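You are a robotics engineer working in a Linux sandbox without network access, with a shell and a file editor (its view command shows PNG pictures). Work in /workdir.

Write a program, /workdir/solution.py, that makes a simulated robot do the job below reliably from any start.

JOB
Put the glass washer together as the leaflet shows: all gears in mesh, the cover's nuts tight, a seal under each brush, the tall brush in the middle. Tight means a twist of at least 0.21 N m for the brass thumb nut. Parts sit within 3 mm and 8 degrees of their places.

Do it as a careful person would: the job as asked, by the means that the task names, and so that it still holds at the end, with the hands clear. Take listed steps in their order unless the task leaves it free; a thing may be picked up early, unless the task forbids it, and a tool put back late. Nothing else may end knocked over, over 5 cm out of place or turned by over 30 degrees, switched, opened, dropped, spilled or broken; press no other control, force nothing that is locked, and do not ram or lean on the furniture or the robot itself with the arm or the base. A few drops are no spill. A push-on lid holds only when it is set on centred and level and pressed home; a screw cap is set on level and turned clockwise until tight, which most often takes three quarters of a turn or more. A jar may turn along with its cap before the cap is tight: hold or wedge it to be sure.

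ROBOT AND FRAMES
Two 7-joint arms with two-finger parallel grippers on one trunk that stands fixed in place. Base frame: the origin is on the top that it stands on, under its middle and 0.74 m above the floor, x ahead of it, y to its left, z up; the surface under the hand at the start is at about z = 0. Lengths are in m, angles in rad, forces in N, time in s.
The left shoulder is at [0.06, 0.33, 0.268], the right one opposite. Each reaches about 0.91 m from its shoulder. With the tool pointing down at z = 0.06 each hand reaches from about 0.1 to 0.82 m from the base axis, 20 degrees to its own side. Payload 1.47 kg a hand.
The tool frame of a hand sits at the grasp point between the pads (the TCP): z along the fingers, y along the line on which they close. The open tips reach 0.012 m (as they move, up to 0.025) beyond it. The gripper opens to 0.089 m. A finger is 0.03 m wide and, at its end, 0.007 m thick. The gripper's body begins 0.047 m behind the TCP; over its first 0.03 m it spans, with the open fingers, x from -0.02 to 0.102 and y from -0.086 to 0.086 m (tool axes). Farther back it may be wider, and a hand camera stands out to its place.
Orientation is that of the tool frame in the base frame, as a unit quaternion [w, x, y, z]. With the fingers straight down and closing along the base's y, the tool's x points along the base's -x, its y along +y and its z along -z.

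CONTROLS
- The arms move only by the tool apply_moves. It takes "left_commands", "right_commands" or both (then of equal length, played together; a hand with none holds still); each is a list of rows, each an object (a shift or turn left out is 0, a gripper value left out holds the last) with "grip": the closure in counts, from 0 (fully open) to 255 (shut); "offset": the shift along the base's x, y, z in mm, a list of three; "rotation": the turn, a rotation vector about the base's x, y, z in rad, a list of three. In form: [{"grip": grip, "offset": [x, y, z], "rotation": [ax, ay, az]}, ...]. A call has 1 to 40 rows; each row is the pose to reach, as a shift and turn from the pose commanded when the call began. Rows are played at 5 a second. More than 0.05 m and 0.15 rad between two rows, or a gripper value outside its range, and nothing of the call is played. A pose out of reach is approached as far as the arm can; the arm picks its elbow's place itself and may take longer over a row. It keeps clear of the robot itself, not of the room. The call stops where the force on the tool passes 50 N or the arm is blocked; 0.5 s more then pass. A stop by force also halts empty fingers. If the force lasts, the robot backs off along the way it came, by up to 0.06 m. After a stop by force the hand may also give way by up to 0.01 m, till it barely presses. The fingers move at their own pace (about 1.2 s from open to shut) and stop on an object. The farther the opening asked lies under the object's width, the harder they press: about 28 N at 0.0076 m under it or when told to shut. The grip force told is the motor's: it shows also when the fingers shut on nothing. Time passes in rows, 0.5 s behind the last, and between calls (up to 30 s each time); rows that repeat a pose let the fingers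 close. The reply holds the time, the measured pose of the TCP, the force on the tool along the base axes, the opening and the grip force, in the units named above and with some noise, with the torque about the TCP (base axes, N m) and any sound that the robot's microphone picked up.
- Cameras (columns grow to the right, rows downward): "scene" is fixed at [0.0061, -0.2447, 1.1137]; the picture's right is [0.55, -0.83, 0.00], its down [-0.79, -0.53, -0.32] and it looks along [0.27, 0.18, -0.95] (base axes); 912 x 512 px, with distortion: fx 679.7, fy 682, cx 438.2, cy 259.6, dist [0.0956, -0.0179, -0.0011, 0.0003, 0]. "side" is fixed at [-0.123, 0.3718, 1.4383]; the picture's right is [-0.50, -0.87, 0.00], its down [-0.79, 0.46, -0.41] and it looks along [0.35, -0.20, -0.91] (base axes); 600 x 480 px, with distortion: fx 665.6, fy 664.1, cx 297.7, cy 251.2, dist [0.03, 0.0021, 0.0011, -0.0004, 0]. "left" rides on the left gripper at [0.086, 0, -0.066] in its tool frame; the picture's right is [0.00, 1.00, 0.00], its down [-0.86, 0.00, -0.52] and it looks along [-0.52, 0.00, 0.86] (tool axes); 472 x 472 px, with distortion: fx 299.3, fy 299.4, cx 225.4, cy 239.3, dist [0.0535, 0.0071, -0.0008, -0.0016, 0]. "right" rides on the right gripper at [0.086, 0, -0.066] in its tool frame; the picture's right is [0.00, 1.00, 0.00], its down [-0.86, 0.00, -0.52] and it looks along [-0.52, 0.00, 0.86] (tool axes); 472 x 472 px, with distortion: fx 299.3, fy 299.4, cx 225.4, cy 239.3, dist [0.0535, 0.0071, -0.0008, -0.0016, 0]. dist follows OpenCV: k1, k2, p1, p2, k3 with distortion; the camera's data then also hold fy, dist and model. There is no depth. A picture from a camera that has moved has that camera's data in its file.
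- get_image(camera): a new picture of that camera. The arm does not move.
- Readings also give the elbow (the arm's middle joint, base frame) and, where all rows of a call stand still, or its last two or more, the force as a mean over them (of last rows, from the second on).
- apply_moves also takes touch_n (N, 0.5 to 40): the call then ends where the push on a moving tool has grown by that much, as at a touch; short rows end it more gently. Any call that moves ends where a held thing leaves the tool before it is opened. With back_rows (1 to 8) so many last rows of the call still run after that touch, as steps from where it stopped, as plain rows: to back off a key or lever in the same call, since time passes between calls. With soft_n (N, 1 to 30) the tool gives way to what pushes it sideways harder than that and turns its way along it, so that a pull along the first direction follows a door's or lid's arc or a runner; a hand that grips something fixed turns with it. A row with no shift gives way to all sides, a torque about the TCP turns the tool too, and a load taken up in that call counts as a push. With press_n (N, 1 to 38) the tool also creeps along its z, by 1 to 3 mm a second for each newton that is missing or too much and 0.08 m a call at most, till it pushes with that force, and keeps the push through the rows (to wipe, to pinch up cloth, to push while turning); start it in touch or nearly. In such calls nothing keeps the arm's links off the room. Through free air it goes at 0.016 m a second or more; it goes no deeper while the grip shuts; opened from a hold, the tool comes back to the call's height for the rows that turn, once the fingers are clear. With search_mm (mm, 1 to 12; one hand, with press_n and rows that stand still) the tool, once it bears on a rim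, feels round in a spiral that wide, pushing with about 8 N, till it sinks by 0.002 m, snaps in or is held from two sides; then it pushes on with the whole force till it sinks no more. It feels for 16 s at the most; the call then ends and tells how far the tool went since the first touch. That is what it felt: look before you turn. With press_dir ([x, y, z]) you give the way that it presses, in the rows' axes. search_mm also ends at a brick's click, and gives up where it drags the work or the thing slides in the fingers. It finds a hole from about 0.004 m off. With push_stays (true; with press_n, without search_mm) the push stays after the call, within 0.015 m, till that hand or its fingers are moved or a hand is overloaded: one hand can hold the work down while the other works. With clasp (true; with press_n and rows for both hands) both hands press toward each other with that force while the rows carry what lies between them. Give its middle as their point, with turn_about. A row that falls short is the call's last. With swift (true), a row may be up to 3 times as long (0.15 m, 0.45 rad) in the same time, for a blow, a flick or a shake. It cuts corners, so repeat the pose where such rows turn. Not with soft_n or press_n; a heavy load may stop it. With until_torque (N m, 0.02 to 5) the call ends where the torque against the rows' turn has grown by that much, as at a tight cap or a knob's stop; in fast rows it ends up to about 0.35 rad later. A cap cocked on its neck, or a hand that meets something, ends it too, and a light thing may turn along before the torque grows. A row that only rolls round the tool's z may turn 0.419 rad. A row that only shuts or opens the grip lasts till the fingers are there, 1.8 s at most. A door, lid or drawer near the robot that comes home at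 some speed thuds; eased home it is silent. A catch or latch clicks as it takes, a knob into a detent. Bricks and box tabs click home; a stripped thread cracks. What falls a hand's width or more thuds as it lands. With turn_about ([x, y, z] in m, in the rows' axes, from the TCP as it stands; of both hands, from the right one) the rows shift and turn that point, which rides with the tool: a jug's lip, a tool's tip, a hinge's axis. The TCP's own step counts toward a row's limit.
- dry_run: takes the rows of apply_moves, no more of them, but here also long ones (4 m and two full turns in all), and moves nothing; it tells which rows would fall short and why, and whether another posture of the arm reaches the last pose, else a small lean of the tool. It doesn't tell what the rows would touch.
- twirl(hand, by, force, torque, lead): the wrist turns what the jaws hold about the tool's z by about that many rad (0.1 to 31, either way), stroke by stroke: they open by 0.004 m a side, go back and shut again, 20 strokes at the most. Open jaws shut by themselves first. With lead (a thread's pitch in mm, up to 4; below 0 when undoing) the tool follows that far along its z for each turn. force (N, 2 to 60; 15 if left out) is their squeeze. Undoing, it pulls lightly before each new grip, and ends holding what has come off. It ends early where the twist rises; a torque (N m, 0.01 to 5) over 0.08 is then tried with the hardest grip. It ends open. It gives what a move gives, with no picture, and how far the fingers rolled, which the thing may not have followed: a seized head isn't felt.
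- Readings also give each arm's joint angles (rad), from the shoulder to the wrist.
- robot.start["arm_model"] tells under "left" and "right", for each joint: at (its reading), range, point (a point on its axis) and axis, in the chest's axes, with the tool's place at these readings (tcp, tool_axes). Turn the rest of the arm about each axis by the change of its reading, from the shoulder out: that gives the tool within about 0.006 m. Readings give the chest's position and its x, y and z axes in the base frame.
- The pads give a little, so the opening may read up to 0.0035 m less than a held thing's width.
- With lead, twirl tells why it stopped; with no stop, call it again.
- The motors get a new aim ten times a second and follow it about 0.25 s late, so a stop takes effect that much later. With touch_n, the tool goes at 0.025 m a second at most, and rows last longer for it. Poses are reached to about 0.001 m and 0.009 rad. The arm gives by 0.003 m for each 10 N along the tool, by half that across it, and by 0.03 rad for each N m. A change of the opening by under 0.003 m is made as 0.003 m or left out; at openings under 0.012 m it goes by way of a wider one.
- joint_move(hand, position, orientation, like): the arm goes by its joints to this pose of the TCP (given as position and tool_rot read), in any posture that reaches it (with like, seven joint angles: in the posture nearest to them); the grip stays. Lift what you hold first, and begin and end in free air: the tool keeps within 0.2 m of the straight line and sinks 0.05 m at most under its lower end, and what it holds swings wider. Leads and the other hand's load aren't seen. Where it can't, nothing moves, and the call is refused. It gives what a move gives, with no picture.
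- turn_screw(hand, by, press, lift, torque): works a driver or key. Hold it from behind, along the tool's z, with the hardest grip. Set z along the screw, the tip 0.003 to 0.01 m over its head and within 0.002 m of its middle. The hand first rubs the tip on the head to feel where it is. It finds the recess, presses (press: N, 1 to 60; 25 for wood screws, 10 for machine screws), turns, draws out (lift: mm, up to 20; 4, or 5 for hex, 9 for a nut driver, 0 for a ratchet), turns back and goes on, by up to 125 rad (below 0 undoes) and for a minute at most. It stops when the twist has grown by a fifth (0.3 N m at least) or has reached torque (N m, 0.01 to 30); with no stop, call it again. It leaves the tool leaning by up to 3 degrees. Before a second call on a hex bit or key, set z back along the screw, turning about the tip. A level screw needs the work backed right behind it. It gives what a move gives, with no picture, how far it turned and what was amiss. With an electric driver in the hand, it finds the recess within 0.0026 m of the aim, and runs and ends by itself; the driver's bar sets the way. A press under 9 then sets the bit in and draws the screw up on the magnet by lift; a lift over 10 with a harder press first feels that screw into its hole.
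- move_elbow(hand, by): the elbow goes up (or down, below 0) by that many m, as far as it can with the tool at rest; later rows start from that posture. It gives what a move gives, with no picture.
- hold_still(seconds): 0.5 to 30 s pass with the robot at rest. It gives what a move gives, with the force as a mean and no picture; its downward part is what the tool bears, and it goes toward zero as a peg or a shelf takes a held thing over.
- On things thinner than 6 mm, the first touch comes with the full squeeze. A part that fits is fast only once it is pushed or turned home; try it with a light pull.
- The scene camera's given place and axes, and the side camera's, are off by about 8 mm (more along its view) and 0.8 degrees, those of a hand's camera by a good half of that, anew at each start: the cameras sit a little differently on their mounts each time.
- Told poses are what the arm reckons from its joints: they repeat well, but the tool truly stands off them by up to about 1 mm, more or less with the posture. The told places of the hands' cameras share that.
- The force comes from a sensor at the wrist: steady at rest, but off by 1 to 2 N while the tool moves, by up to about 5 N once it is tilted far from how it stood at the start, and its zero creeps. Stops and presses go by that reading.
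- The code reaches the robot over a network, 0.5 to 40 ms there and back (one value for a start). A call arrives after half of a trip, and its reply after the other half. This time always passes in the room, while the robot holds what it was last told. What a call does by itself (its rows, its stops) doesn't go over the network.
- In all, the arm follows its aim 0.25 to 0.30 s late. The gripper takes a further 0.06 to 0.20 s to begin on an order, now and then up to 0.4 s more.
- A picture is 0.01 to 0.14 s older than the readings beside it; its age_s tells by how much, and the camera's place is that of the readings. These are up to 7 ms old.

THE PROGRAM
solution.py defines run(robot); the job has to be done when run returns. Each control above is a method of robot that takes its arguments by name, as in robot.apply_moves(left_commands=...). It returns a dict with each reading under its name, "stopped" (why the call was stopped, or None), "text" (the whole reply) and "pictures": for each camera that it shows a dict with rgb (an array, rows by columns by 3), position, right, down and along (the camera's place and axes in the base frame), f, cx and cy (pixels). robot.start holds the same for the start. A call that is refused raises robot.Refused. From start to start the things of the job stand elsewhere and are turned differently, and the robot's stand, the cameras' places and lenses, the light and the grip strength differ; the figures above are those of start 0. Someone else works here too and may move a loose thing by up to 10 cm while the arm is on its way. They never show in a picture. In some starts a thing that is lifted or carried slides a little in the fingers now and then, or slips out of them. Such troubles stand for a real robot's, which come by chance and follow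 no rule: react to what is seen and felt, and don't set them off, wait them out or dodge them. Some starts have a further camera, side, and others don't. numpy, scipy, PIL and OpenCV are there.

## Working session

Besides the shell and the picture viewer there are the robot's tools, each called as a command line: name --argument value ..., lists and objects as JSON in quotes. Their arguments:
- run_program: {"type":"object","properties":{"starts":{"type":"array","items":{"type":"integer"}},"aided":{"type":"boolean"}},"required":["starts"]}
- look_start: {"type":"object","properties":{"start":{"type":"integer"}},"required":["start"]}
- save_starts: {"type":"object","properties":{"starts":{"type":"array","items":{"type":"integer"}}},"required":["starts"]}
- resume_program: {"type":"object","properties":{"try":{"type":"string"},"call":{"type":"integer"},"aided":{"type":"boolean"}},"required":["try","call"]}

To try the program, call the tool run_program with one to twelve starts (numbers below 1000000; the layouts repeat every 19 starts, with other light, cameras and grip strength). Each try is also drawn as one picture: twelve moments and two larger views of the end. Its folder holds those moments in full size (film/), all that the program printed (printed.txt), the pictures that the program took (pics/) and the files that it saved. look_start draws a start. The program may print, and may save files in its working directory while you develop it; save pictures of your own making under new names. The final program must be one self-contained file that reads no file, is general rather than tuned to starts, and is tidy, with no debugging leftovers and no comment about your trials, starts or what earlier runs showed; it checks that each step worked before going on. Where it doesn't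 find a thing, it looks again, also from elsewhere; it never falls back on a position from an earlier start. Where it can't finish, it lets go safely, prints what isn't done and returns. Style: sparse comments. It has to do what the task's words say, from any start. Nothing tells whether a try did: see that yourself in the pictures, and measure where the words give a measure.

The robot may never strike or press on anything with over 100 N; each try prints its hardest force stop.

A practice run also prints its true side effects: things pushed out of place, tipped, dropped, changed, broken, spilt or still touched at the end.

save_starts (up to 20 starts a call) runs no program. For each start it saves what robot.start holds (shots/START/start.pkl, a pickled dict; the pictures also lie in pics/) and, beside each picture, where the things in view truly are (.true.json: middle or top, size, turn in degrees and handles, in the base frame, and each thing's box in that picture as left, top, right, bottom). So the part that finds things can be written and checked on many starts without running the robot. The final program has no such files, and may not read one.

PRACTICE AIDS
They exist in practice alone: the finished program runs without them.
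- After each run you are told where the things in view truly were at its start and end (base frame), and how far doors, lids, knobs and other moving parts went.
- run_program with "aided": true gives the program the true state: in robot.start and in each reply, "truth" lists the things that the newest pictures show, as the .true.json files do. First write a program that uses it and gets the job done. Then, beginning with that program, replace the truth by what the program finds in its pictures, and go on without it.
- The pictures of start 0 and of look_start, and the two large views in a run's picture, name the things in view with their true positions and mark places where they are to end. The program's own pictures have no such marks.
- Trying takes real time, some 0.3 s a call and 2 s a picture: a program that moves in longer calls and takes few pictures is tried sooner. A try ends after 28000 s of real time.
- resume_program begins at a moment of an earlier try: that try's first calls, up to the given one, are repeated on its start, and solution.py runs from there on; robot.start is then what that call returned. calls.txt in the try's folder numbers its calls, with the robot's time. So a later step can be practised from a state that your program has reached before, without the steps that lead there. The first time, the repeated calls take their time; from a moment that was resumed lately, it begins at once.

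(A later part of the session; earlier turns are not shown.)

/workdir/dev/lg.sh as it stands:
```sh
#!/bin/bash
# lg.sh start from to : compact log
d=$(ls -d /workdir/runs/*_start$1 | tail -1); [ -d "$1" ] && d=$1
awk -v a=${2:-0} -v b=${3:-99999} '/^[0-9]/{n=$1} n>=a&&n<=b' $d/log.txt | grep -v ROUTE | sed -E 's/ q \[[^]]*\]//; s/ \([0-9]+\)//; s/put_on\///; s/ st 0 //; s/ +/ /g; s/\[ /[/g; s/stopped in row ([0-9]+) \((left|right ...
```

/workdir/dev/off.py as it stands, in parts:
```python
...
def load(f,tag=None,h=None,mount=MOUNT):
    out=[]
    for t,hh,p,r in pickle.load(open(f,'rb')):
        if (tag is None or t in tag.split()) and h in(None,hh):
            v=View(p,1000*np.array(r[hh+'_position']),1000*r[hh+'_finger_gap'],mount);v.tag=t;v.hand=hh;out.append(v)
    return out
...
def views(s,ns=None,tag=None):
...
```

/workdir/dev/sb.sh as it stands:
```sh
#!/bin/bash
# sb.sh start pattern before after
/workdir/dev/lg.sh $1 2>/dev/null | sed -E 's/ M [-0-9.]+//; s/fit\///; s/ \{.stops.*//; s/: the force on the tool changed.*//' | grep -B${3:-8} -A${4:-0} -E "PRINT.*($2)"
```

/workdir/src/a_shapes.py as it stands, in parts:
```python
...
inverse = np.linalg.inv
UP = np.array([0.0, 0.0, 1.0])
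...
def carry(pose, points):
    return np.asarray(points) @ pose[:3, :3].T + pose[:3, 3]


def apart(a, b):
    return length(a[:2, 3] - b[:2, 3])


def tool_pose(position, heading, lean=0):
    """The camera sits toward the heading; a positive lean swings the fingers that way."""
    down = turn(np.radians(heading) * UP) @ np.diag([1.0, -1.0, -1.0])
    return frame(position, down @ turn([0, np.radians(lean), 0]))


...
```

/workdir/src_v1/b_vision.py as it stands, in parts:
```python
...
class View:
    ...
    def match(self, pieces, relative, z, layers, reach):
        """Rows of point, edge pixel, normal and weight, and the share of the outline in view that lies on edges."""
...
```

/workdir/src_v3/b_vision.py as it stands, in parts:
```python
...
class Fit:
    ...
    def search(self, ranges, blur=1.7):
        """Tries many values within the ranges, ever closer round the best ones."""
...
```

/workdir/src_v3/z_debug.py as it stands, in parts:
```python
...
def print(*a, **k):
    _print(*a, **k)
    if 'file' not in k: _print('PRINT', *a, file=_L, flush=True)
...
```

run_program --starts '[69,70,71,72,73,74,75,86,87,77,80,82]'

```text
start 69: the program ran to its end; ended at 920 s after 620 calls; force stops 0; side effects: none; picture: runs/021_start69/film.png
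truly, at the start (base frame, m): glass washer base middle [0.31, 0.113, 0.044], turned 169.0 degrees; gear cover middle [0.386, 0.416, 0.016], turned -90.0 degrees; orange drive pinion middle [0.313, -0.281, 0.013], turned -90.0 degrees; white brush gear middle [0.224, -0.094, 0.048], turned -90.0 degrees; shaft seal middle [0.385, -0.078, 0.01], turned -90.0 degrees; short brush middle [0.144, 0.493, 0.055], turned -10.0 degrees; white brush gear middle [0.224, -0.187, 0.048], turned -90.0 degrees; shaft seal middle [0.384, -0.133, 0.01], turned -90.0 degrees; short brush middle [0.226, 0.415, 0.06], turned -90.0 degrees; white brush gear middle [0.229, -0.373, 0.043], turned 47.0 degrees; shaft seal middle [0.384, -0.188, 0.01], turned -90.0 degrees; short brush middle [0.226, 0.323, 0.06], turned -90.0 degrees; white brush gear middle [0.314, -0.095, 0.048], turned -90.0 degrees; shaft seal middle [0.383, -0.243, 0.01], turned -90.0 degrees; short brush middle [0.455, -0.089, 0.06], turned -90.0 degrees; white brush gear middle [0.314, -0.188, 0.048], turned -90.0 degrees
truly, at the end (base frame, m): glass washer base middle [0.31, 0.113, 0.044], turned 169.0 degrees; gear cover middle [0.311, 0.112, 0.079], turned 169.0 degrees; short brush middle [0.277, 0.161, 0.138], turned -112.0 degrees; white brush gear middle [0.31, 0.113, 0.093], turned -60.0 degrees; short brush middle [0.358, 0.146, 0.138], turned 136.0 degrees; white brush gear middle [0.277, 0.161, 0.093], turned -131.0 degrees; shaft seal middle [0.311, 0.113, 0.094], turned -71.0 degrees; short brush middle [0.262, 0.081, 0.138], turned -131.0 degrees; short brush middle [0.343, 0.065, 0.138], turned -72.0 degrees; shaft seal middle [0.278, 0.162, 0.078], turned -82.0 degrees; tall brush middle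 [0.31, 0.113, 0.174], turned -102.0 degrees; brass thumb nut middle [0.411, 0.093, 0.081], turned -117.0 degrees; brass thumb nut middle [0.209, 0.133, 0.081], turned 77.0 degrees; blue t-shirt middle [0.478, -0.456, 0.049], its own corners (two of the hem, then the upper outer ends) [[0.596, -0.46, 0.007], [0.453, -0.471, 0.006], [0.594, -0.392, 0.006], [0.551, -0.52, 0.006]], the middle of its top edge [0.341, -0.434, 0.009], 12% lying open; washer cover tray middle [0.326, 0.416, 0.015], turned -90.0 degrees; laundry basket middle [0.475, -0.454, 0.04], turned -90.0 degrees
Setback: the fingers missed the gear
sim 920 s, real 2533 s, cpu 54 s

start 70: the program ran to its end; ended at 882 s after 598 calls; force stops 0; side effects: none; picture: runs/021_start70/film.png
truly, at the start (base frame, m): glass washer base middle [0.248, 0.125, 0.044], turned 14.0 degrees; gear cover middle [0.357, 0.43, 0.016], turned -87.0 degrees; orange drive pinion middle [0.272, -0.279, 0.013], turned -88.0 degrees; white brush gear middle [0.174, -0.097, 0.048], turned -88.0 degrees; shaft seal middle [0.333, -0.073, 0.01], turned -88.0 degrees; short brush middle [0.154, 0.506, 0.06], turned -110.0 degrees; white brush gear middle [0.178, -0.19, 0.048], turned -88.0 degrees; shaft seal middle [0.336, -0.128, 0.01], turned -88.0 degrees; short brush middle [0.197, 0.421, 0.06], turned -87.0 degrees; white brush gear middle [0.182, -0.283, 0.048], turned -88.0 degrees; shaft seal middle [0.338, -0.183, 0.01], turned -88.0 degrees; short brush middle [0.202, 0.329, 0.06], turned -87.0 degrees; white brush gear middle [0.264, -0.093, 0.048], turned -88.0 degrees; shaft seal middle [0.34, -0.238, 0.01], turned -88.0 degrees; short brush middle [0.403, -0.08, 0.06], turned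 -88.0 degrees; white brush gear middle [0.268, -0.186, 0.048], turned -88.0 degrees
truly, at the end (base frame, m): glass washer base middle [0.248, 0.125, 0.044], turned 14.0 degrees; gear cover middle [0.248, 0.125, 0.079], turned -166.0 degrees; orange drive pinion middle [0.325, 0.187, 0.058], turned 121.0 degrees; white brush gear middle [0.218, 0.075, 0.093], turned -45.0 degrees; shaft seal middle [0.219, 0.075, 0.078], turned 163.0 degrees; short brush middle [0.277, 0.176, 0.138], turned 114.0 degrees; white brush gear middle [0.248, 0.125, 0.093], turned -30.0 degrees; shaft seal middle [0.198, 0.156, 0.078], turned -68.0 degrees; short brush middle [0.198, 0.155, 0.138], turned -163.0 degrees; white brush gear middle [0.277, 0.175, 0.093], turned 17.0 degrees; shaft seal middle [0.248, 0.126, 0.094], turned -41.0 degrees; short brush middle [0.297, 0.096, 0.138], turned -132.0 degrees; white brush gear middle [0.297, 0.096, 0.093], turned -79.0 degrees; shaft seal middle [0.278, 0.176, 0.078], turned -15.0 degrees; short brush middle [0.218, 0.075, 0.138], turned -163.0 degrees; white brush gear middle [0.198, 0.155, 0.093], turned -45.0 degrees
sim 882 s, real 2577 s, cpu 47 s

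start 71: the program ran to its end; ended at 1032 s after 708 calls; force stops 0; side effects: none; picture: runs/021_start71/film.png
truly, at the start (base frame, m): glass washer base middle [0.293, 0.147, 0.044], turned -91.0 degrees; gear cover middle [0.366, 0.478, 0.016], turned -90.0 degrees; orange drive pinion middle [0.28, -0.234, 0.013], turned -90.0 degrees; white brush gear middle [0.19, -0.048, 0.048], turned -90.0 degrees; shaft seal middle [0.35, -0.031, 0.01], turned -90.0 degrees; white brush gear middle [0.19, -0.141, 0.048], turned -90.0 degrees; shaft seal middle [0.35, -0.086, 0.01], turned -90.0 degrees; short brush middle [0.206, 0.478, 0.06], turned -90.0 degrees; white brush gear middle [0.19, -0.234, 0.048], turned -90.0 degrees; shaft seal middle [0.35, -0.141, 0.01], turned -90.0 degrees; short brush middle [0.206, 0.386, 0.06], turned -90.0 degrees; white brush gear middle [0.28, -0.048, 0.048], turned -90.0 degrees; shaft seal middle [0.35, -0.196, 0.01], turned -90.0 degrees; short brush middle [0.42, -0.041, 0.06], turned -90.0 degrees; white brush gear middle [0.28, -0.141, 0.048], turned -90.0 degrees; shaft seal middle [0.35, -0.251, 0.01], turned -90.0 degrees
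truly, at the end (base frame, m): glass washer base middle [0.293, 0.147, 0.044], turned -91.0 degrees; gear cover middle [0.294, 0.147, 0.079], turned -92.0 degrees; white brush gear middle [0.253, 0.189, 0.093], turned -90.0 degrees; shaft seal middle [0.253, 0.19, 0.078], turned 34.0 degrees; short brush middle [0.335, 0.187, 0.138], turned 108.0 degrees; short brush middle [0.253, 0.189, 0.138], turned -152.0 degrees; shaft seal middle [0.293, 0.147, 0.094], turned -55.0 degrees; short brush middle [0.251, 0.108, 0.138], turned 178.0 degrees; short brush middle [0.333, 0.104, 0.138], turned -120.0 degrees; white brush gear middle [0.293, 0.147, 0.093], turned -45.0 degrees; tall brush middle [0.293, 0.147, 0.174], turned -92.0 degrees; brass thumb nut middle [0.296, 0.25, 0.081], turned -75.0 degrees; brass thumb nut middle [0.29, 0.044, 0.081], turned 33.0 degrees; blue t-shirt middle [0.428, -0.407, 0.049], its own corners (two of the hem, then the upper outer ends) [[0.546, -0.41, 0.007], [0.403, -0.421, 0.006], [0.543, -0.342, 0.006], [0.501, -0.471, 0.006]], the middle of its top edge [0.291, -0.384, 0.009], 12% lying open; laundry basket middle [0.425, -0.404, 0.04], turned -90.0 degrees; washer cover tray middle [0.306, 0.478, 0.015], turned -90.0 degrees
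Setback: the pinion does not go on
Setback: the gear slipped out of the hand
Setback: the fingers met something at the seal
Setback: the fingers met something at the seal
sim 1032 s, real 2822 s, cpu 56 s

start 72: the program ran to its end; ended at 915 s after 631 calls; force stops 1, the hardest at 50 N; side effects: none; picture: runs/021_start72/film.png
truly, at the start (base frame, m): glass washer base middle [0.233, 0.019, 0.044], turned -176.0 degrees; gear cover middle [0.36, 0.308, 0.016], turned -95.0 degrees; orange drive pinion middle [0.29, -0.371, 0.013], turned -86.0 degrees; white brush gear middle [0.188, -0.191, 0.048], turned -86.0 degrees; shaft seal middle [0.347, -0.164, 0.01], turned -86.0 degrees; short brush middle [0.165, 0.419, 0.06], turned 84.0 degrees; white brush gear middle [0.194, -0.284, 0.048], turned -86.0 degrees; shaft seal middle [0.351, -0.219, 0.01], turned -86.0 degrees; short brush middle [0.201, 0.322, 0.06], turned -95.0 degrees; white brush gear middle [0.138, -0.483, 0.043], turned -62.0 degrees; shaft seal middle [0.354, -0.273, 0.01], turned -86.0 degrees; short brush middle [0.193, 0.23, 0.06], turned -95.0 degrees; white brush gear middle [0.278, -0.185, 0.048], turned -86.0 degrees; shaft seal middle [0.358, -0.328, 0.01], turned -86.0 degrees; short brush middle [0.418, -0.169, 0.06], turned -86.0 degrees; white brush gear middle [0.284, -0.278, 0.048], turned -86.0 degrees
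truly, at the end (base frame, m): glass washer base middle [0.233, 0.019, 0.044], turned -176.0 degrees; gear cover middle [0.233, 0.018, 0.079], turned -176.0 degrees; white brush gear middle [0.271, 0.062, 0.093], turned -50.0 degrees; shaft seal middle [0.271, 0.063, 0.078], turned 157.0 degrees; short brush middle [0.271, 0.063, 0.138], turned -2.0 degrees; white brush gear middle [0.233, 0.019, 0.093], turned -50.0 degrees; short brush middle [0.189, 0.057, 0.138], turned -151.0 degrees; shaft seal middle [0.233, 0.019, 0.094], turned -23.0 degrees; short brush middle [0.276, -0.019, 0.138], turned -121.0 degrees; shaft seal middle [0.195, -0.025, 0.078], turned -23.0 degrees; short brush middle [0.195, -0.026, 0.138], turned -172.0 degrees; shaft seal middle [0.19, 0.057, 0.078], turned -61.0 degrees; tall brush middle [0.233, 0.019, 0.174], turned 37.0 degrees; brass thumb nut middle [0.336, 0.025, 0.081], turned -88.0 degrees; brass thumb nut middle [0.13, 0.012, 0.081], turned -140.0 degrees; glass washer leaflet middle [0.59, 0.314, 0.133], turned -90.0 degrees
Setback: stopped in row 1 (right hand): the force on the tool passed its limit at 50 N (the readings are from after the stop); the commanded pose is now the measured one
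sim 915 s, real 2560 s, cpu 48 s

start 73: the program ran to its end; ended at 936 s after 660 calls; force stops 0; side effects: none; picture: runs/021_start73/film.png
truly, at the start (base frame, m): glass washer base middle [0.34, -0.074, 0.044], turned -95.0 degrees; gear cover middle [0.415, 0.219, 0.016], turned -90.0 degrees; orange drive pinion middle [0.33, -0.484, 0.013], turned -90.0 degrees; white brush gear middle [0.24, -0.298, 0.048], turned -90.0 degrees; shaft seal middle [0.4, -0.281, 0.01], turned -90.0 degrees; short brush middle [0.09, 0.207, 0.055], turned 55.0 degrees; white brush gear middle [0.24, -0.391, 0.048], turned -90.0 degrees; shaft seal middle [0.4, -0.336, 0.01], turned -90.0 degrees; short brush middle [0.283, 0.283, 0.06], turned 93.0 degrees; white brush gear middle [0.221, -0.585, 0.043], turned -95.0 degrees; shaft seal middle [0.4, -0.391, 0.01], turned -90.0 degrees; short brush middle [0.255, 0.127, 0.06], turned -90.0 degrees; white brush gear middle [0.33, -0.298, 0.048], turned -90.0 degrees; shaft seal middle [0.4, -0.446, 0.01], turned -90.0 degrees; short brush middle [0.47, -0.291, 0.06], turned -90.0 degrees; white brush gear middle [0.33, -0.391, 0.048], turned -90.0 degrees
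truly, at the end (base frame, m): glass washer base middle [0.34, -0.074, 0.044], turned -95.0 degrees; gear cover middle [0.341, -0.074, 0.079], turned -95.0 degrees; shaft seal middle [0.303, -0.029, 0.078], turned 29.0 degrees; short brush middle [0.384, -0.037, 0.138], turned -29.0 degrees; white brush gear middle [0.34, -0.074, 0.093], turned 1.0 degrees; short brush middle [0.303, -0.029, 0.138], turned 28.0 degrees; shaft seal middle [0.34, -0.074, 0.094], turned -54.0 degrees; short brush middle [0.296, -0.111, 0.138], turned -95.0 degrees; white brush gear middle [0.303, -0.03, 0.093], turned -28.0 degrees; short brush middle [0.378, -0.118, 0.138], turned -65.0 degrees; tall brush middle [0.34, -0.075, 0.174], turned -65.0 degrees; brass thumb nut middle [0.349, 0.028, 0.081], turned 22.0 degrees; brass thumb nut middle [0.331, -0.177, 0.081], turned -5.0 degrees; washer gear tray middle [0.355, -0.391, 0.015], turned -90.0 degrees; washer cover tray middle [0.355, 0.219, 0.015], turned -90.0 degrees; glass washer leaflet middle [0.644, 0.249, 0.133], turned -91.0 degrees
Setback: the fingers missed the gear
Setback: the fingers met something at the seal
Setback: the fingers met something at the seal
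sim 936 s, real 2610 s, cpu 54 s

start 74: the program ran to its end; ended at 911 s after 649 calls; force stops 1, the hardest at 50 N; side effects: none; picture: runs/021_start74/film.png
truly, at the start (base frame, m): glass washer base middle [0.283, 0.009, 0.044], turned 154.0 degrees; gear cover middle [0.399, 0.32, 0.016], turned -91.0 degrees; orange drive pinion middle [0.33, -0.384, 0.013], turned -90.0 degrees; white brush gear middle [0.24, -0.198, 0.048], turned -90.0 degrees; shaft seal middle [0.4, -0.181, 0.01], turned -90.0 degrees; short brush middle [0.205, 0.422, 0.06], turned 23.0 degrees; white brush gear middle [0.24, -0.291, 0.048], turned -90.0 degrees; shaft seal middle [0.4, -0.236, 0.01], turned -90.0 degrees; short brush middle [0.239, 0.322, 0.06], turned -91.0 degrees; white brush gear middle [0.246, -0.482, 0.043], turned -124.0 degrees; shaft seal middle [0.4, -0.291, 0.01], turned -90.0 degrees; short brush middle [0.238, 0.23, 0.06], turned -91.0 degrees; white brush gear middle [0.33, -0.198, 0.048], turned -90.0 degrees; shaft seal middle [0.4, -0.346, 0.01], turned -90.0 degrees; short brush middle [0.47, -0.191, 0.06], turned -90.0 degrees; white brush gear middle [0.33, -0.291, 0.048], turned -90.0 degrees
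truly, at the end (base frame, m): glass washer base middle [0.283, 0.009, 0.044], turned 154.0 degrees; gear cover middle [0.284, 0.009, 0.079], turned 153.0 degrees; orange drive pinion middle [0.185, 0.013, 0.058], turned -109.0 degrees; white brush gear middle [0.338, 0.028, 0.093], turned -20.0 degrees; shaft seal middle [0.339, 0.028, 0.078], turned 153.0 degrees; short brush middle [0.264, 0.065, 0.138], turned -64.0 degrees; white brush gear middle [0.283, 0.009, 0.093], turned -20.0 degrees; shaft seal middle [0.302, -0.045, 0.078], turned -42.0 degrees; short brush middle [0.339, 0.028, 0.138], turned 153.0 degrees; white brush gear middle [0.228, -0.009, 0.093], turned -76.0 degrees; shaft seal middle [0.284, 0.009, 0.094], turned -25.0 degrees; short brush middle [0.228, -0.009, 0.138], turned -147.0 degrees; white brush gear middle [0.264, 0.065, 0.093], turned -52.0 degrees; shaft seal middle [0.228, -0.008, 0.078], turned -27.0 degrees; short brush middle [0.301, -0.046, 0.138], turned -176.0 degrees; white brush gear middle [0.302, -0.045, 0.093], turned -21.0 degrees
Setback: the gear is not where it was seen
Setback: stopped in row 1 (right hand): the force on the tool passed its limit at 50 N (the readings are from after the stop); the commanded pose is now the measured one
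sim 911 s, real 2488 s, cpu 46 s

start 75: the program ran to its end; ended at 916 s after 635 calls; force stops 0; side effects: none; picture: runs/021_start75/film.png
truly, at the start (base frame, m): glass washer base middle [0.359, 0.131, 0.044], turned 175.0 degrees; gear cover middle [0.391, 0.458, 0.016], turned -81.0 degrees; orange drive pinion middle [0.355, -0.276, 0.013], turned -88.0 degrees; white brush gear middle [0.258, -0.094, 0.048], turned -88.0 degrees; shaft seal middle [0.418, -0.071, 0.01], turned -88.0 degrees; short brush middle [0.138, 0.494, 0.055], turned -27.0 degrees; white brush gear middle [0.262, -0.187, 0.048], turned -88.0 degrees; shaft seal middle [0.42, -0.126, 0.01], turned -88.0 degrees; short brush middle [0.233, 0.432, 0.06], turned -81.0 degrees; white brush gear middle [0.265, -0.28, 0.048], turned -88.0 degrees; shaft seal middle [0.422, -0.181, 0.01], turned -88.0 degrees; short brush middle [0.248, 0.341, 0.06], turned -81.0 degrees; white brush gear middle [0.348, -0.09, 0.048], turned -88.0 degrees; shaft seal middle [0.424, -0.236, 0.01], turned -88.0 degrees; short brush middle [0.488, -0.078, 0.06], turned -88.0 degrees; white brush gear middle [0.352, -0.183, 0.048], turned -88.0 degrees
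truly, at the end (base frame, m): glass washer base middle [0.359, 0.131, 0.044], turned 175.0 degrees; gear cover middle [0.36, 0.13, 0.079], turned 174.0 degrees; orange drive pinion middle [0.267, 0.099, 0.058], turned -134.0 degrees; white brush gear middle [0.404, 0.168, 0.093], turned -88.0 degrees; shaft seal middle [0.404, 0.168, 0.078], turned 147.0 degrees; short brush middle [0.322, 0.176, 0.138], turned -152.0 degrees; white brush gear middle [0.359, 0.131, 0.093], turned -59.0 degrees; shaft seal middle [0.397, 0.086, 0.078], turned -20.0 degrees; short brush middle [0.404, 0.168, 0.138], turned 124.0 degrees; white brush gear middle [0.314, 0.094, 0.093], turned -24.0 degrees; shaft seal middle [0.359, 0.131, 0.094], turned -59.0 degrees; short brush middle [0.314, 0.094, 0.138], turned -144.0 degrees; white brush gear middle [0.322, 0.176, 0.093], turned -59.0 degrees; shaft seal middle [0.315, 0.094, 0.078], turned -33.0 degrees; short brush middle [0.396, 0.085, 0.138], turned -123.0 degrees; white brush gear middle [0.396, 0.086, 0.093], turned -59.0 degrees
Setback: the nut slipped out of the hand
sim 916 s, real 2551 s, cpu 46 s

start 86: the program ran to its end; ended at 909 s after 629 calls; force stops 0; side effects: none; picture: runs/021_start86/film.png
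truly, at the start (base frame, m): glass washer base middle [0.243, 0.067, 0.044], turned 21.0 degrees; gear cover middle [0.366, 0.371, 0.016], turned -90.0 degrees; orange drive pinion middle [0.279, -0.326, 0.013], turned -91.0 degrees; white brush gear middle [0.192, -0.139, 0.048], turned -91.0 degrees; shaft seal middle [0.352, -0.124, 0.01], turned -91.0 degrees; short brush middle [0.221, 0.499, 0.06], turned 98.0 degrees; white brush gear middle [0.19, -0.232, 0.048], turned -91.0 degrees; shaft seal middle [0.351, -0.179, 0.01], turned -91.0 degrees; short brush middle [0.206, 0.371, 0.06], turned -90.0 degrees; white brush gear middle [0.189, -0.325, 0.048], turned -91.0 degrees; shaft seal middle [0.35, -0.234, 0.01], turned -91.0 degrees; short brush middle [0.206, 0.279, 0.06], turned -90.0 degrees; white brush gear middle [0.282, -0.14, 0.048], turned -91.0 degrees; shaft seal middle [0.35, -0.289, 0.01], turned -91.0 degrees; short brush middle [0.422, -0.135, 0.06], turned -91.0 degrees; white brush gear middle [0.28, -0.233, 0.048], turned -91.0 degrees
truly, at the end (base frame, m): glass washer base middle [0.243, 0.067, 0.044], turned 21.0 degrees; gear cover middle [0.244, 0.066, 0.079], turned -159.0 degrees; orange drive pinion middle [0.312, 0.136, 0.058], turned -63.0 degrees; white brush gear middle [0.295, 0.043, 0.093], turned -57.0 degrees; shaft seal middle [0.219, 0.013, 0.078], turned 143.0 degrees; short brush middle [0.266, 0.12, 0.138], turned -1.0 degrees; white brush gear middle [0.19, 0.091, 0.093], turned -33.0 degrees; shaft seal middle [0.191, 0.091, 0.078], turned -64.0 degrees; short brush middle [0.19, 0.091, 0.138], turned 170.0 degrees; white brush gear middle [0.267, 0.119, 0.093], turned -28.0 degrees; shaft seal middle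 [0.243, 0.067, 0.094], turned -70.0 degrees; short brush middle [0.295, 0.043, 0.138], turned -129.0 degrees; white brush gear middle [0.219, 0.014, 0.093], turned -59.0 degrees; shaft seal middle [0.267, 0.12, 0.078], turned -40.0 degrees; short brush middle [0.219, 0.013, 0.138], turned 170.0 degrees; white brush gear middle [0.243, 0.066, 0.093], turned -34.0 degrees
Setback: the fingers missed the gear
sim 909 s, real 2585 s, cpu 51 s

start 87: the program ran to its end; ended at 891 s after 610 calls; force stops 0; side effects: none; picture: runs/021_start87/film.png
truly, at the start (base frame, m): glass washer base middle [0.366, 0.013, 0.044], turned -90.0 degrees; gear cover middle [0.398, 0.358, 0.016], turned -81.0 degrees; orange drive pinion middle [0.327, -0.375, 0.013], turned -89.0 degrees; white brush gear middle [0.232, -0.191, 0.048], turned -89.0 degrees; shaft seal middle [0.392, -0.17, 0.01], turned -89.0 degrees; short brush middle [0.204, 0.398, 0.06], turned -157.0 degrees; white brush gear middle [0.235, -0.284, 0.048], turned -89.0 degrees; shaft seal middle [0.393, -0.225, 0.01], turned -89.0 degrees; white brush gear middle [0.221, -0.476, 0.043], turned 134.0 degrees; shaft seal middle [0.394, -0.28, 0.01], turned -89.0 degrees; short brush middle [0.255, 0.242, 0.06], turned -81.0 degrees; white brush gear middle [0.322, -0.189, 0.048], turned -89.0 degrees; shaft seal middle [0.396, -0.335, 0.01], turned -89.0 degrees; short brush middle [0.462, -0.178, 0.06], turned -89.0 degrees; white brush gear middle [0.325, -0.282, 0.048], turned -89.0 degrees; shaft seal middle [0.397, -0.39, 0.01], turned -89.0 degrees
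truly, at the end (base frame, m): glass washer base middle [0.366, 0.013, 0.044], turned -90.0 degrees; gear cover middle [0.368, 0.012, 0.079], turned -90.0 degrees; white brush gear middle [0.326, 0.054, 0.093], turned -30.0 degrees; shaft seal middle [0.392, -0.17, 0.01], turned -89.0 degrees; white brush gear middle [0.367, 0.013, 0.093], turned -13.0 degrees; shaft seal middle [0.408, 0.053, 0.078], turned -30.0 degrees; short brush middle [0.24, 0.333, 0.06], turned -81.0 degrees; white brush gear middle [0.408, -0.028, 0.093], turned 152.0 degrees; shaft seal middle [0.367, 0.013, 0.094], turned -44.0 degrees; short brush middle [0.255, 0.242, 0.06], turned -81.0 degrees; white brush gear middle [0.325, -0.028, 0.093], turned -60.0 degrees; shaft seal middle [0.408, -0.028, 0.078], turned -87.0 degrees; short brush middle [0.462, -0.178, 0.06], turned -88.0 degrees; white brush gear middle [0.407, 0.053, 0.093], turned -60.0 degrees; shaft seal middle [0.397, -0.39, 0.01], turned -89.0 degrees; tall brush middle [0.467, -0.378, 0.08], turned -89.0 degrees
Setback: the gear is not in the hand as it should be
Setback: the fingers missed the gear
Setback: the fingers met something at the seal
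Setback: the fingers met something at the seal
Setback: the fingers met something at the seal
Setback: the fingers met something at the seal
Setback: the fingers met something at the seal
Setback: the fingers met something at the seal
Setback: the fingers met something at the seal
Not done: seal, seal, short brush, short brush, short brush, short brush, tall brush
sim 891 s, real 2412 s, cpu 55 s

start 77: the program ran to its end; ended at 943 s after 655 calls; force stops 0; side effects: none; picture: runs/021_start77/film.png
truly, at the start (base frame, m): glass washer base middle [0.307, 0.024, 0.044], turned 163.0 degrees; gear cover middle [0.418, 0.332, 0.016], turned -89.0 degrees; orange drive pinion middle [0.337, -0.367, 0.013], turned -84.0 degrees; white brush gear middle [0.228, -0.192, 0.048], turned -84.0 degrees; shaft seal middle [0.386, -0.158, 0.01], turned -84.0 degrees; short brush middle [0.256, 0.42, 0.06], turned -89.0 degrees; white brush gear middle [0.238, -0.284, 0.048], turned -84.0 degrees; shaft seal middle [0.392, -0.213, 0.01], turned -84.0 degrees; short brush middle [0.258, 0.328, 0.06], turned -89.0 degrees; white brush gear middle [0.165, -0.435, 0.043], turned -6.0 degrees; shaft seal middle [0.397, -0.268, 0.01], turned -84.0 degrees; short brush middle [0.261, 0.236, 0.06], turned -89.0 degrees; white brush gear middle [0.318, -0.182, 0.048], turned -84.0 degrees; shaft seal middle [0.403, -0.322, 0.01], turned -84.0 degrees; short brush middle [0.457, -0.161, 0.06], turned -84.0 degrees; white brush gear middle [0.328, -0.275, 0.048], turned -84.0 degrees
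truly, at the end (base frame, m): glass washer base middle [0.307, 0.024, 0.044], turned 163.0 degrees; gear cover middle [0.307, 0.023, 0.079], turned 163.0 degrees; orange drive pinion middle [0.209, 0.011, 0.058], turned -99.0 degrees; white brush gear middle [0.358, 0.052, 0.093], turned -40.0 degrees; shaft seal middle [0.358, 0.052, 0.078], turned 18.0 degrees; short brush middle [0.279, 0.076, 0.138], turned -166.0 degrees; white brush gear middle [0.307, 0.024, 0.093], turned -40.0 degrees; shaft seal middle [0.334, -0.027, 0.078], turned -24.0 degrees; short brush middle [0.358, 0.052, 0.138], turned -105.0 degrees; white brush gear middle [0.255, -0.003, 0.093], turned 53.0 degrees; shaft seal middle [0.307, 0.025, 0.094], turned -39.0 degrees; short brush middle [0.255, -0.002, 0.138], turned -136.0 degrees; white brush gear middle [0.279, 0.076, 0.093], turned -41.0 degrees; shaft seal middle [0.256, -0.002, 0.078], turned -43.0 degrees; short brush middle [0.333, -0.027, 0.138], turned -131.0 degrees; white brush gear middle [0.334, -0.027, 0.093], turned -42.0 degrees
Setback: the fingers met something at the seal
sim 943 s, real 2824 s, cpu 46 s

start 80: the program ran to its end; ended at 912 s after 627 calls; force stops 0; side effects: none; picture: runs/021_start80/film.png
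truly, at the start (base frame, m): glass washer base middle [0.308, 0.003, 0.044], turned -178.0 degrees; gear cover middle [0.364, 0.276, 0.016], turned -89.0 degrees; orange drive pinion middle [0.267, -0.439, 0.013], turned -91.0 degrees; white brush gear middle [0.179, -0.251, 0.048], turned -91.0 degrees; shaft seal middle [0.34, -0.236, 0.01], turned -91.0 degrees; short brush middle [0.186, 0.397, 0.06], turned 175.0 degrees; white brush gear middle [0.178, -0.344, 0.048], turned -91.0 degrees; shaft seal middle [0.339, -0.291, 0.01], turned -91.0 degrees; short brush middle [0.204, 0.273, 0.06], turned -89.0 degrees; white brush gear middle [0.168, -0.446, 0.048], turned -23.0 degrees; shaft seal middle [0.338, -0.346, 0.01], turned -91.0 degrees; short brush middle [0.206, 0.181, 0.06], turned -89.0 degrees; white brush gear middle [0.269, -0.253, 0.048], turned -91.0 degrees; shaft seal middle [0.338, -0.401, 0.01], turned -91.0 degrees; short brush middle [0.409, -0.247, 0.06], turned -91.0 degrees; white brush gear middle [0.268, -0.346, 0.048], turned -91.0 degrees
truly, at the end (base frame, m): glass washer base middle [0.308, 0.003, 0.044], turned -178.0 degrees; gear cover middle [0.308, 0.002, 0.079], turned -178.0 degrees; orange drive pinion middle [0.22, -0.041, 0.058], turned -170.0 degrees; white brush gear middle [0.265, 0.042, 0.093], turned -52.0 degrees; shaft seal middle [0.348, 0.046, 0.078], turned 149.0 degrees; short brush middle [0.348, 0.045, 0.138], turned 27.0 degrees; white brush gear middle [0.35, -0.037, 0.093], turned -51.0 degrees; shaft seal middle [0.351, -0.037, 0.078], turned 11.0 degrees; short brush middle [0.265, 0.042, 0.138], turned -117.0 degrees; white brush gear middle [0.268, -0.04, 0.093], turned 73.0 degrees; shaft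 seal middle [0.308, 0.003, 0.094], turned -53.0 degrees; short brush middle [0.35, -0.036, 0.138], turned -117.0 degrees; white brush gear middle [0.348, 0.045, 0.093], turned 11.0 degrees; shaft seal middle [0.269, -0.039, 0.078], turned -30.0 degrees; short brush middle [0.268, -0.04, 0.138], turned -29.0 degrees; white brush gear middle [0.308, 0.003, 0.093], turned -22.0 degrees
Setback: the tall brush slipped out of the hand
sim 912 s, real 2539 s, cpu 47 s

start 82: the program ran to its end; ended at 849 s after 602 calls; force stops 0; side effects: none; picture: runs/021_start82/film.png
truly, at the start (base frame, m): glass washer base middle [0.292, 0.15, 0.044], turned -88.0 degrees; gear cover middle [0.391, 0.464, 0.016], turned -88.0 degrees; orange drive pinion middle [0.327, -0.236, 0.013], turned -90.0 degrees; white brush gear middle [0.237, -0.05, 0.048], turned -90.0 degrees; shaft seal middle [0.396, -0.032, 0.01], turned -90.0 degrees; short brush middle [0.212, 0.587, 0.06], turned -5.0 degrees; white brush gear middle [0.237, -0.143, 0.048], turned -90.0 degrees; shaft seal middle [0.397, -0.087, 0.01], turned -90.0 degrees; short brush middle [0.231, 0.459, 0.06], turned -88.0 degrees; white brush gear middle [0.237, -0.236, 0.048], turned -90.0 degrees; shaft seal middle [0.397, -0.142, 0.01], turned -90.0 degrees; short brush middle [0.234, 0.368, 0.06], turned -88.0 degrees; white brush gear middle [0.327, -0.05, 0.048], turned -90.0 degrees; shaft seal middle [0.397, -0.197, 0.01], turned -90.0 degrees; short brush middle [0.466, -0.042, 0.06], turned -90.0 degrees; white brush gear middle [0.327, -0.143, 0.048], turned -90.0 degrees
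truly, at the end (base frame, m): glass washer base middle [0.292, 0.15, 0.044], turned -88.0 degrees; gear cover middle [0.293, 0.15, 0.079], turned -88.0 degrees; orange drive pinion middle [0.337, 0.062, 0.058], turned -79.0 degrees; white brush gear middle [0.249, 0.189, 0.093], turned -88.0 degrees; shaft seal middle [0.249, 0.189, 0.078], turned 179.0 degrees; short brush middle [0.331, 0.192, 0.138], turned -92.0 degrees; white brush gear middle [0.292, 0.149, 0.093], turned -46.0 degrees; shaft seal middle [0.332, 0.193, 0.078], turned -86.0 degrees; short brush middle [0.249, 0.189, 0.138], turned -146.0 degrees; white brush gear middle [0.335, 0.111, 0.093], turned -52.0 degrees; shaft seal middle [0.292, 0.15, 0.094], turned -54.0 degrees; short brush middle [0.335, 0.111, 0.138], turned -176.0 degrees; white brush gear middle [0.253, 0.107, 0.093], turned -88.0 degrees; shaft seal middle [0.335, 0.111, 0.078], turned -19.0 degrees; short brush middle [0.253, 0.107, 0.138], turned -57.0 degrees; white brush gear middle [0.331, 0.193, 0.093], turned -52.0 degrees
sim 849 s, real 2368 s, cpu 44 s
```

```bash
cd /workdir; for s in 69 73 86; do echo == $s; W=140 dev/sb.sh $s 'missed the gear' 5 0; done; echo == 87;  W=140 dev/sb.sh 87 'missed the gear|gear is not' 5 0;  W=140 dev/sb.sh 87 'met some' 9 0 | head -34
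```

```text
== 69
 MEASURE 77 gear slack 6 [228.68 -372.23 0. ] moved [-0.36 -0.08] 0.07 share 0.85
 MEASURE 77 gear slack 18 [228.67 -372.23 0. ] moved [-0.37 -0.09] 0.06 share 0.86
78 137.8 r fetch/take/settle [227.7 -372.4 137.9] h16.9/-14.8 gap 33.6 g 0.1 F [0. 0. 0.4] 
79 141.3 r fetch/take/lower [228.1 -372.5 77.9] h16.9/-15.0 gap 33.6 g 0.1 F [-0.1 -0.2 0.1] st 2 
80 142.6 r fetch/take/lift/grip [228.1 -372.5 77.9] h16.9/-14.9 gap 0.0 g 18.1 F [-0.1 -0.2 0.1] st 2 
PRINT Setback: the fingers missed the gear
== 73
 MEASURE 80 gear slack 6 [220.93 -584.86 0. ] moved [-0.81 0.34] 0.25 share 0.78
 MEASURE 80 gear slack 18 [220.92 -584.86 0. ] moved [-0.82 0.34] 0.25 share 0.78
81 134.1 r fetch/take/settle [221.3 -584.3 134.9] h20.1/0.2 gap 33.5 g 0.0 F [0.1 0.2 0.1] 
82 137.1 r fetch/take/lower [221.1 -584.9 75.6] h20.1/0.2 gap 33.5 g 0.1 F [0.2 0.2 0.3] 
83 138.4 r fetch/take/lift/grip [221.1 -584.9 75.6] h20.1/0.2 gap 0.0 g 22.8 F [0.2 0.1 0.4] 
PRINT Setback: the fingers missed the gear
== 86
 MEASURE 74 gear slack 6 [189.02 -325.31 5. ] moved [-0. -0.57] 0.08 share 0.91
 MEASURE 74 gear slack 18 [189.02 -325.31 5. ] moved [-0. -0.57] 0.08 share 0.91
75 121.8 r fetch/take/settle [188.4 -324.8 143.6] h-0.8/-29.9 gap 33.6 g 0.0 F [0.7 -0.1 0.2] 
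76 124.7 r fetch/take/lower [188.3 -325.4 83.8] h-0.8/-29.9 gap 33.6 g 0.0 F [0.6 -0.2 0.2] 
77 126.1 r fetch/take/lift/grip [188.2 -325.3 83.8] h-0.9/-29.8 gap 0.0 g 23.2 F [0.6 -0.3 0.4] 
PRINT Setback: the fingers missed the gear
== 87
 HELD 120 gear [-6.73 0.02 5.37] [0. 0. 18.] share 0.49
 HELD 120 gear [-8.25 0.07 5.84] [-1. -78. 34.] share 0.43
 HELD 120 gear [-13.14 0.01 12.5 ] [-5. -145. 68.] share 0.44
 HELD 120 gear [-14.76 -0.03 24.79] [-1. -173. 12.] share 0.33
 HELD 120 gear [-11.38 -0.1 27.12] [-1. -162. 16.] share 0.39
PRINT Setback: the gear is not in the hand as it should be
--
 MEASURE 140 gear slack 6 [258.16 -340.15 5. ] moved [0.55 0.44] -10.52 share 0.86
 MEASURE 140 gear slack 18 [258.15 -340.15 5. ] moved [0.55 0.44] -10.52 share 0.86
141 223.5 r fetch/take/settle [257.2 -339.9 142.6] h-9.1/-15.0 gap 33.6 g 0.0 F [0.5 0.6 0.2] 
142 226.5 r fetch/take/lower [257.6 -340. 82.4] h-9.0/-15.1 gap 33.6 g 0.0 F [1.1 0.2 0.1] 
143 227.9 r fetch/take/lift/grip [257.6 -340. 82.4] h-9.0/-15.0 gap 0.0 g 22.3 F [0.8 0.4 0.5] 
PRINT Setback: the fingers missed the gear
 PLAN right seal [396.73 -388.96 5. ] [18.17 65. 15. ]
 PLAN right seal [391.69 -169.8 5. ] [12.16 -50. 0. ]
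506 742.5 r fetch/take/travel [391.7 -169.5 169.5] h-50.1/-0.0 gap 16.3 g 0.1 F [0.2 0.2 0.4] 
507 743.7 r fetch/take/travel [390.9 -170.5 70.1] h-50.1/0.0 gap 33.6 g 0.0 F [-0.1 0.2 0.3] 
508 744.8 r fetch/take [391.5 -170.1 70.2] h-50.1/0.0 gap 33.6 g 0.1 F [0.2 -0.1 0.6] 
 MEASURE 509 seal slack 6 [391.27 -169.31 5. ] moved [-0.42 0.49] 0.00 share 0.91
 MEASURE 509 seal slack 18 [391.27 -169.31 5. ] moved [-0.42 0.49] 0.00 share 0.91
510 745.7 r fetch/take/settle [391.6 -169.3 65.5] h-50.0/0.0 gap 33.6 g 0.1 F [0.3 0.3 0.5] 
511 747.5 r fetch/take/lower [392. -169.5 46.8] h-50.1/0.1 gap 33.6 g 0.0 F [-0.1 0.7 1.2]STOP6
PRINT Setback: the fingers met something at the seal
--
 PLAN right seal [396.73 -388.96 5. ] [18.17 65. 15. ]
 PLAN right seal [391.53 -169.36 5. ] [12.87 -50. 0. ]
523 767.2 r fetch/take/travel [392. -169.2 129.3] h-49.7/-0.1 gap 88.7 g 0.1 F [-0.2 0.1 1. ] 
524 768.8 r fetch/take/travel [391.4 -169.4 70.1] h-50.1/-0.1 gap 34.0 g 0.2 F [0.1 -0.2 0.7] 
525 769.8 r fetch/take [391.4 -169.3 70.2] h-50.1/-0.1 gap 34.0 g 0.1 F [0.2 -0.2 0.9] 
 MEASURE 526 seal slack 6 [391.39 -169.35 5. ] moved [-0.14 0.02] 0.00 share 0.90
 MEASURE 526 seal slack 18 [391.39 -169.35 5. ] moved [-0.14 0.01] 0.00 share 0.90
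527 770.8 r fetch/take/settle [392. -169.4 64.9] h-50.1/-0.1 gap 34.0 g 0.0 F [0.4 0. 0.8] 
528 772.5 r fetch/take/lower [392. -168.9 47.4] h-50.1/0.1 gap 34.0 g 0.1 F [0. 0. 0.6]STOP6
PRINT Setback: the fingers met something at the seal
--
 PLAN right seal [396.73 -388.96 5. ] [18.17 65. 15. ]
 PLAN right seal [391.33 -169.5 5. ] [12.41 -50. 0. ]
539 791.0 r fetch/take/travel [391.2 -169.4 128.5] h-49.9/-0.2 gap 88.7 g 0.0 F [0. -0.1 0.5] 
540 792.5 r fetch/take/travel [391.4 -169.7 69.8] h-49.9/-0.3 gap 34.0 g 0.0 F [0.1 -0.2 0.9] 
541 793.5 r fetch/take [391.4 -169.6 69.8] h-49.9/-0.3 gap 34.0 g 0.0 F [-0.1 0.2 1. ] 
 MEASURE 542 seal slack 6 [391.34 -169.5 5. ] moved [0.01 -0. ] -0.00 share 0.92
 MEASURE 542 seal slack 18 [391.34 -169.5 5. ] moved [0.01 -0.01] -0.00 share 0.92
543 794.5 r fetch/take/settle [391.7 -169.3 65.5] h-49.9/-0.2 gap 34.0 g 0.0 F [0. -0.1 1. ] 
544 796.2 r fetch/take/lower [391.5 -169.3 47.1] h-49.9/-0.2 gap 34.0 g 0.1 F [-0.1 0.4 1.5]STOP6
PRINT Setback: the fingers met something at the seal
--
 PLAN right seal [396.73 -388.96 5. ] [18.17 65. 15. ]
```

```bash
cd /workdir/dev; cat > near.py <<'E'
import re
out=[]
for d in sorted(glob.glob('/workdir/runs/019*')+glob.glob('/workdir/runs/02[1-9]*')):
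    R=pickle.load(open(d+'/views.pkl','rb'));H={r['n']:r for r in R};n=None
    for l in open(d+'/log.txt'):
        m=re.match(r'  MEASURE (\d+) .* slack 6',l)
        if m: n=int(m[1])
        if 'take/lower' in l:
            m=re.search(r'\[(.*?)\] h(\S+)/(\S+) gap (\S+)',l);T=tool_pose(np.array(m[1].split(),float),float(m[2]),float(m[3]))
            for k,P in H[n]['parts']:
                if 'brush' in k and 20<apart(P,T)<110 and T[2,3]<60:
                    c=carry(inverse(T),P[:3,3]+UP*(KINDS[k].height-21))
                    if T[2,0]<.1 and T[2,0]>-.1: out.append((k[:2],round(c[0]),round(abs(c[1])),round(c[2]),round(float(m[4])),'HIT'*('stopped' in l),d[-2:]))
from collections import Counter
for k in ('sh','ta'):
  print(k,' '.join('(%d,%d,%d g%d)%s'%o[1:6]+'x%d'%c*(c>1) for o,c in sorted(Counter(o[:6] for o in out if o[0]==k and abs(o[1])<68 and o[2]<90).items())))
E
./py < near.py; cd ..; for s in 71 73 77; do W=120 dev/sb.sh $s 'met some' 1 0 | grep lower; done
```

```text
sh (-66,29,-61 g36) (-62,36,-61 g36) (-52,48,-63 g34) (44,70,-63 g34) (45,70,-63 g34) (45,70,-62 g34) (45,71,-63 g34) (47,69,-63 g34) (51,47,-49 g34)HIT (51,47,-48 g34)HIT (52,47,-49 g34)HIT (52,47,-49 g35)HIT (52,47,-48 g34)HIT (52,47,-47 g34)HIT (52,48,-48 g34)HITx3 (52,48,-47 g34)HIT (52,49,-48 g34)HIT (53,47,-63 g34) (53,47,-63 g35) (53,47,-50 g35)HIT (55,44,-63 g34) (55,46,-61 g37)x2 (55,47,-61 g37)x3 (55,49,-61 g37) (56,43,-62 g34)x2 (56,45,-61 g37)x5 (56,46,-61 g37)x2 (56,47,-61 g37) (57,44,-61 g37) (57,45,-61 g37) (57,46,-61 g37) (57,47,-61 g37) (58,43,-60 g37) (64,53,-63 g34) (65,52,-63 g34)x2 (66,49,-63 g34) (66,49,-62 g34) (66,51,-63 g34)x2 (67,48,-63 g34) (67,49,-62 g34) (67,50,-63 g34) (67,50,-63 g36) (67,51,-62 g35)
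ta (58,40,-103 g35) (58,42,-101 g37) (59,39,-103 g34) (59,40,-101 g37) (59,41,-101 g37)x3 (59,42,-101 g37) (60,37,-103 g33) (60,39,-101 g37)x2 (60,39,-100 g37) (60,40,-101 g37)x4 (60,41,-101 g37) (61,38,-101 g37) (61,39,-101 g36) (61,39,-100 g37) (61,40,-101 g37)x2 (61,41,-101 g37)x2 (61,42,-101 g37) (64,51,-103 g34) (65,51,-103 g34) (66,50,-103 g34) (66,51,-103 g34)x3 (66,52,-103 g34) (66,52,-102 g34) (67,48,-103 g34) (67,49,-103 g34) (67,50,-103 g34)
512 757.1 r fetch/take/lower [350.6 -31.1 44.9] h-49.9/0.3 gap 34.6 g 0.1 F [-0.1 -0.9 -1.1]STOP7: the force 
530 783.0 r fetch/take/lower [350.6 -31.9 45.9] h-50.2/0.3 gap 34.6 g 0.1 F [-0.5 -0.9 -0.4]STOP6: the force 
468 681.4 r fetch/take/lower [401.2 -281.1 46. ] h-50.2/0.1 gap 34.3 g 0.1 F [-0.3 0.2 1.2]STOP6: the force o
482 700.5 r fetch/take/lower [400.7 -281. 45.6] h-50.1/0.2 gap 34.1 g 0.1 F [-0.2 0.3 1.3]STOP6: the force on
479 699.8 r fetch/take/lower [387. -157.9 46.3] h-44.8/0.1 gap 33.6 g 0.1 F [-0.8 0.8 2. ]STOP6: the force on
```

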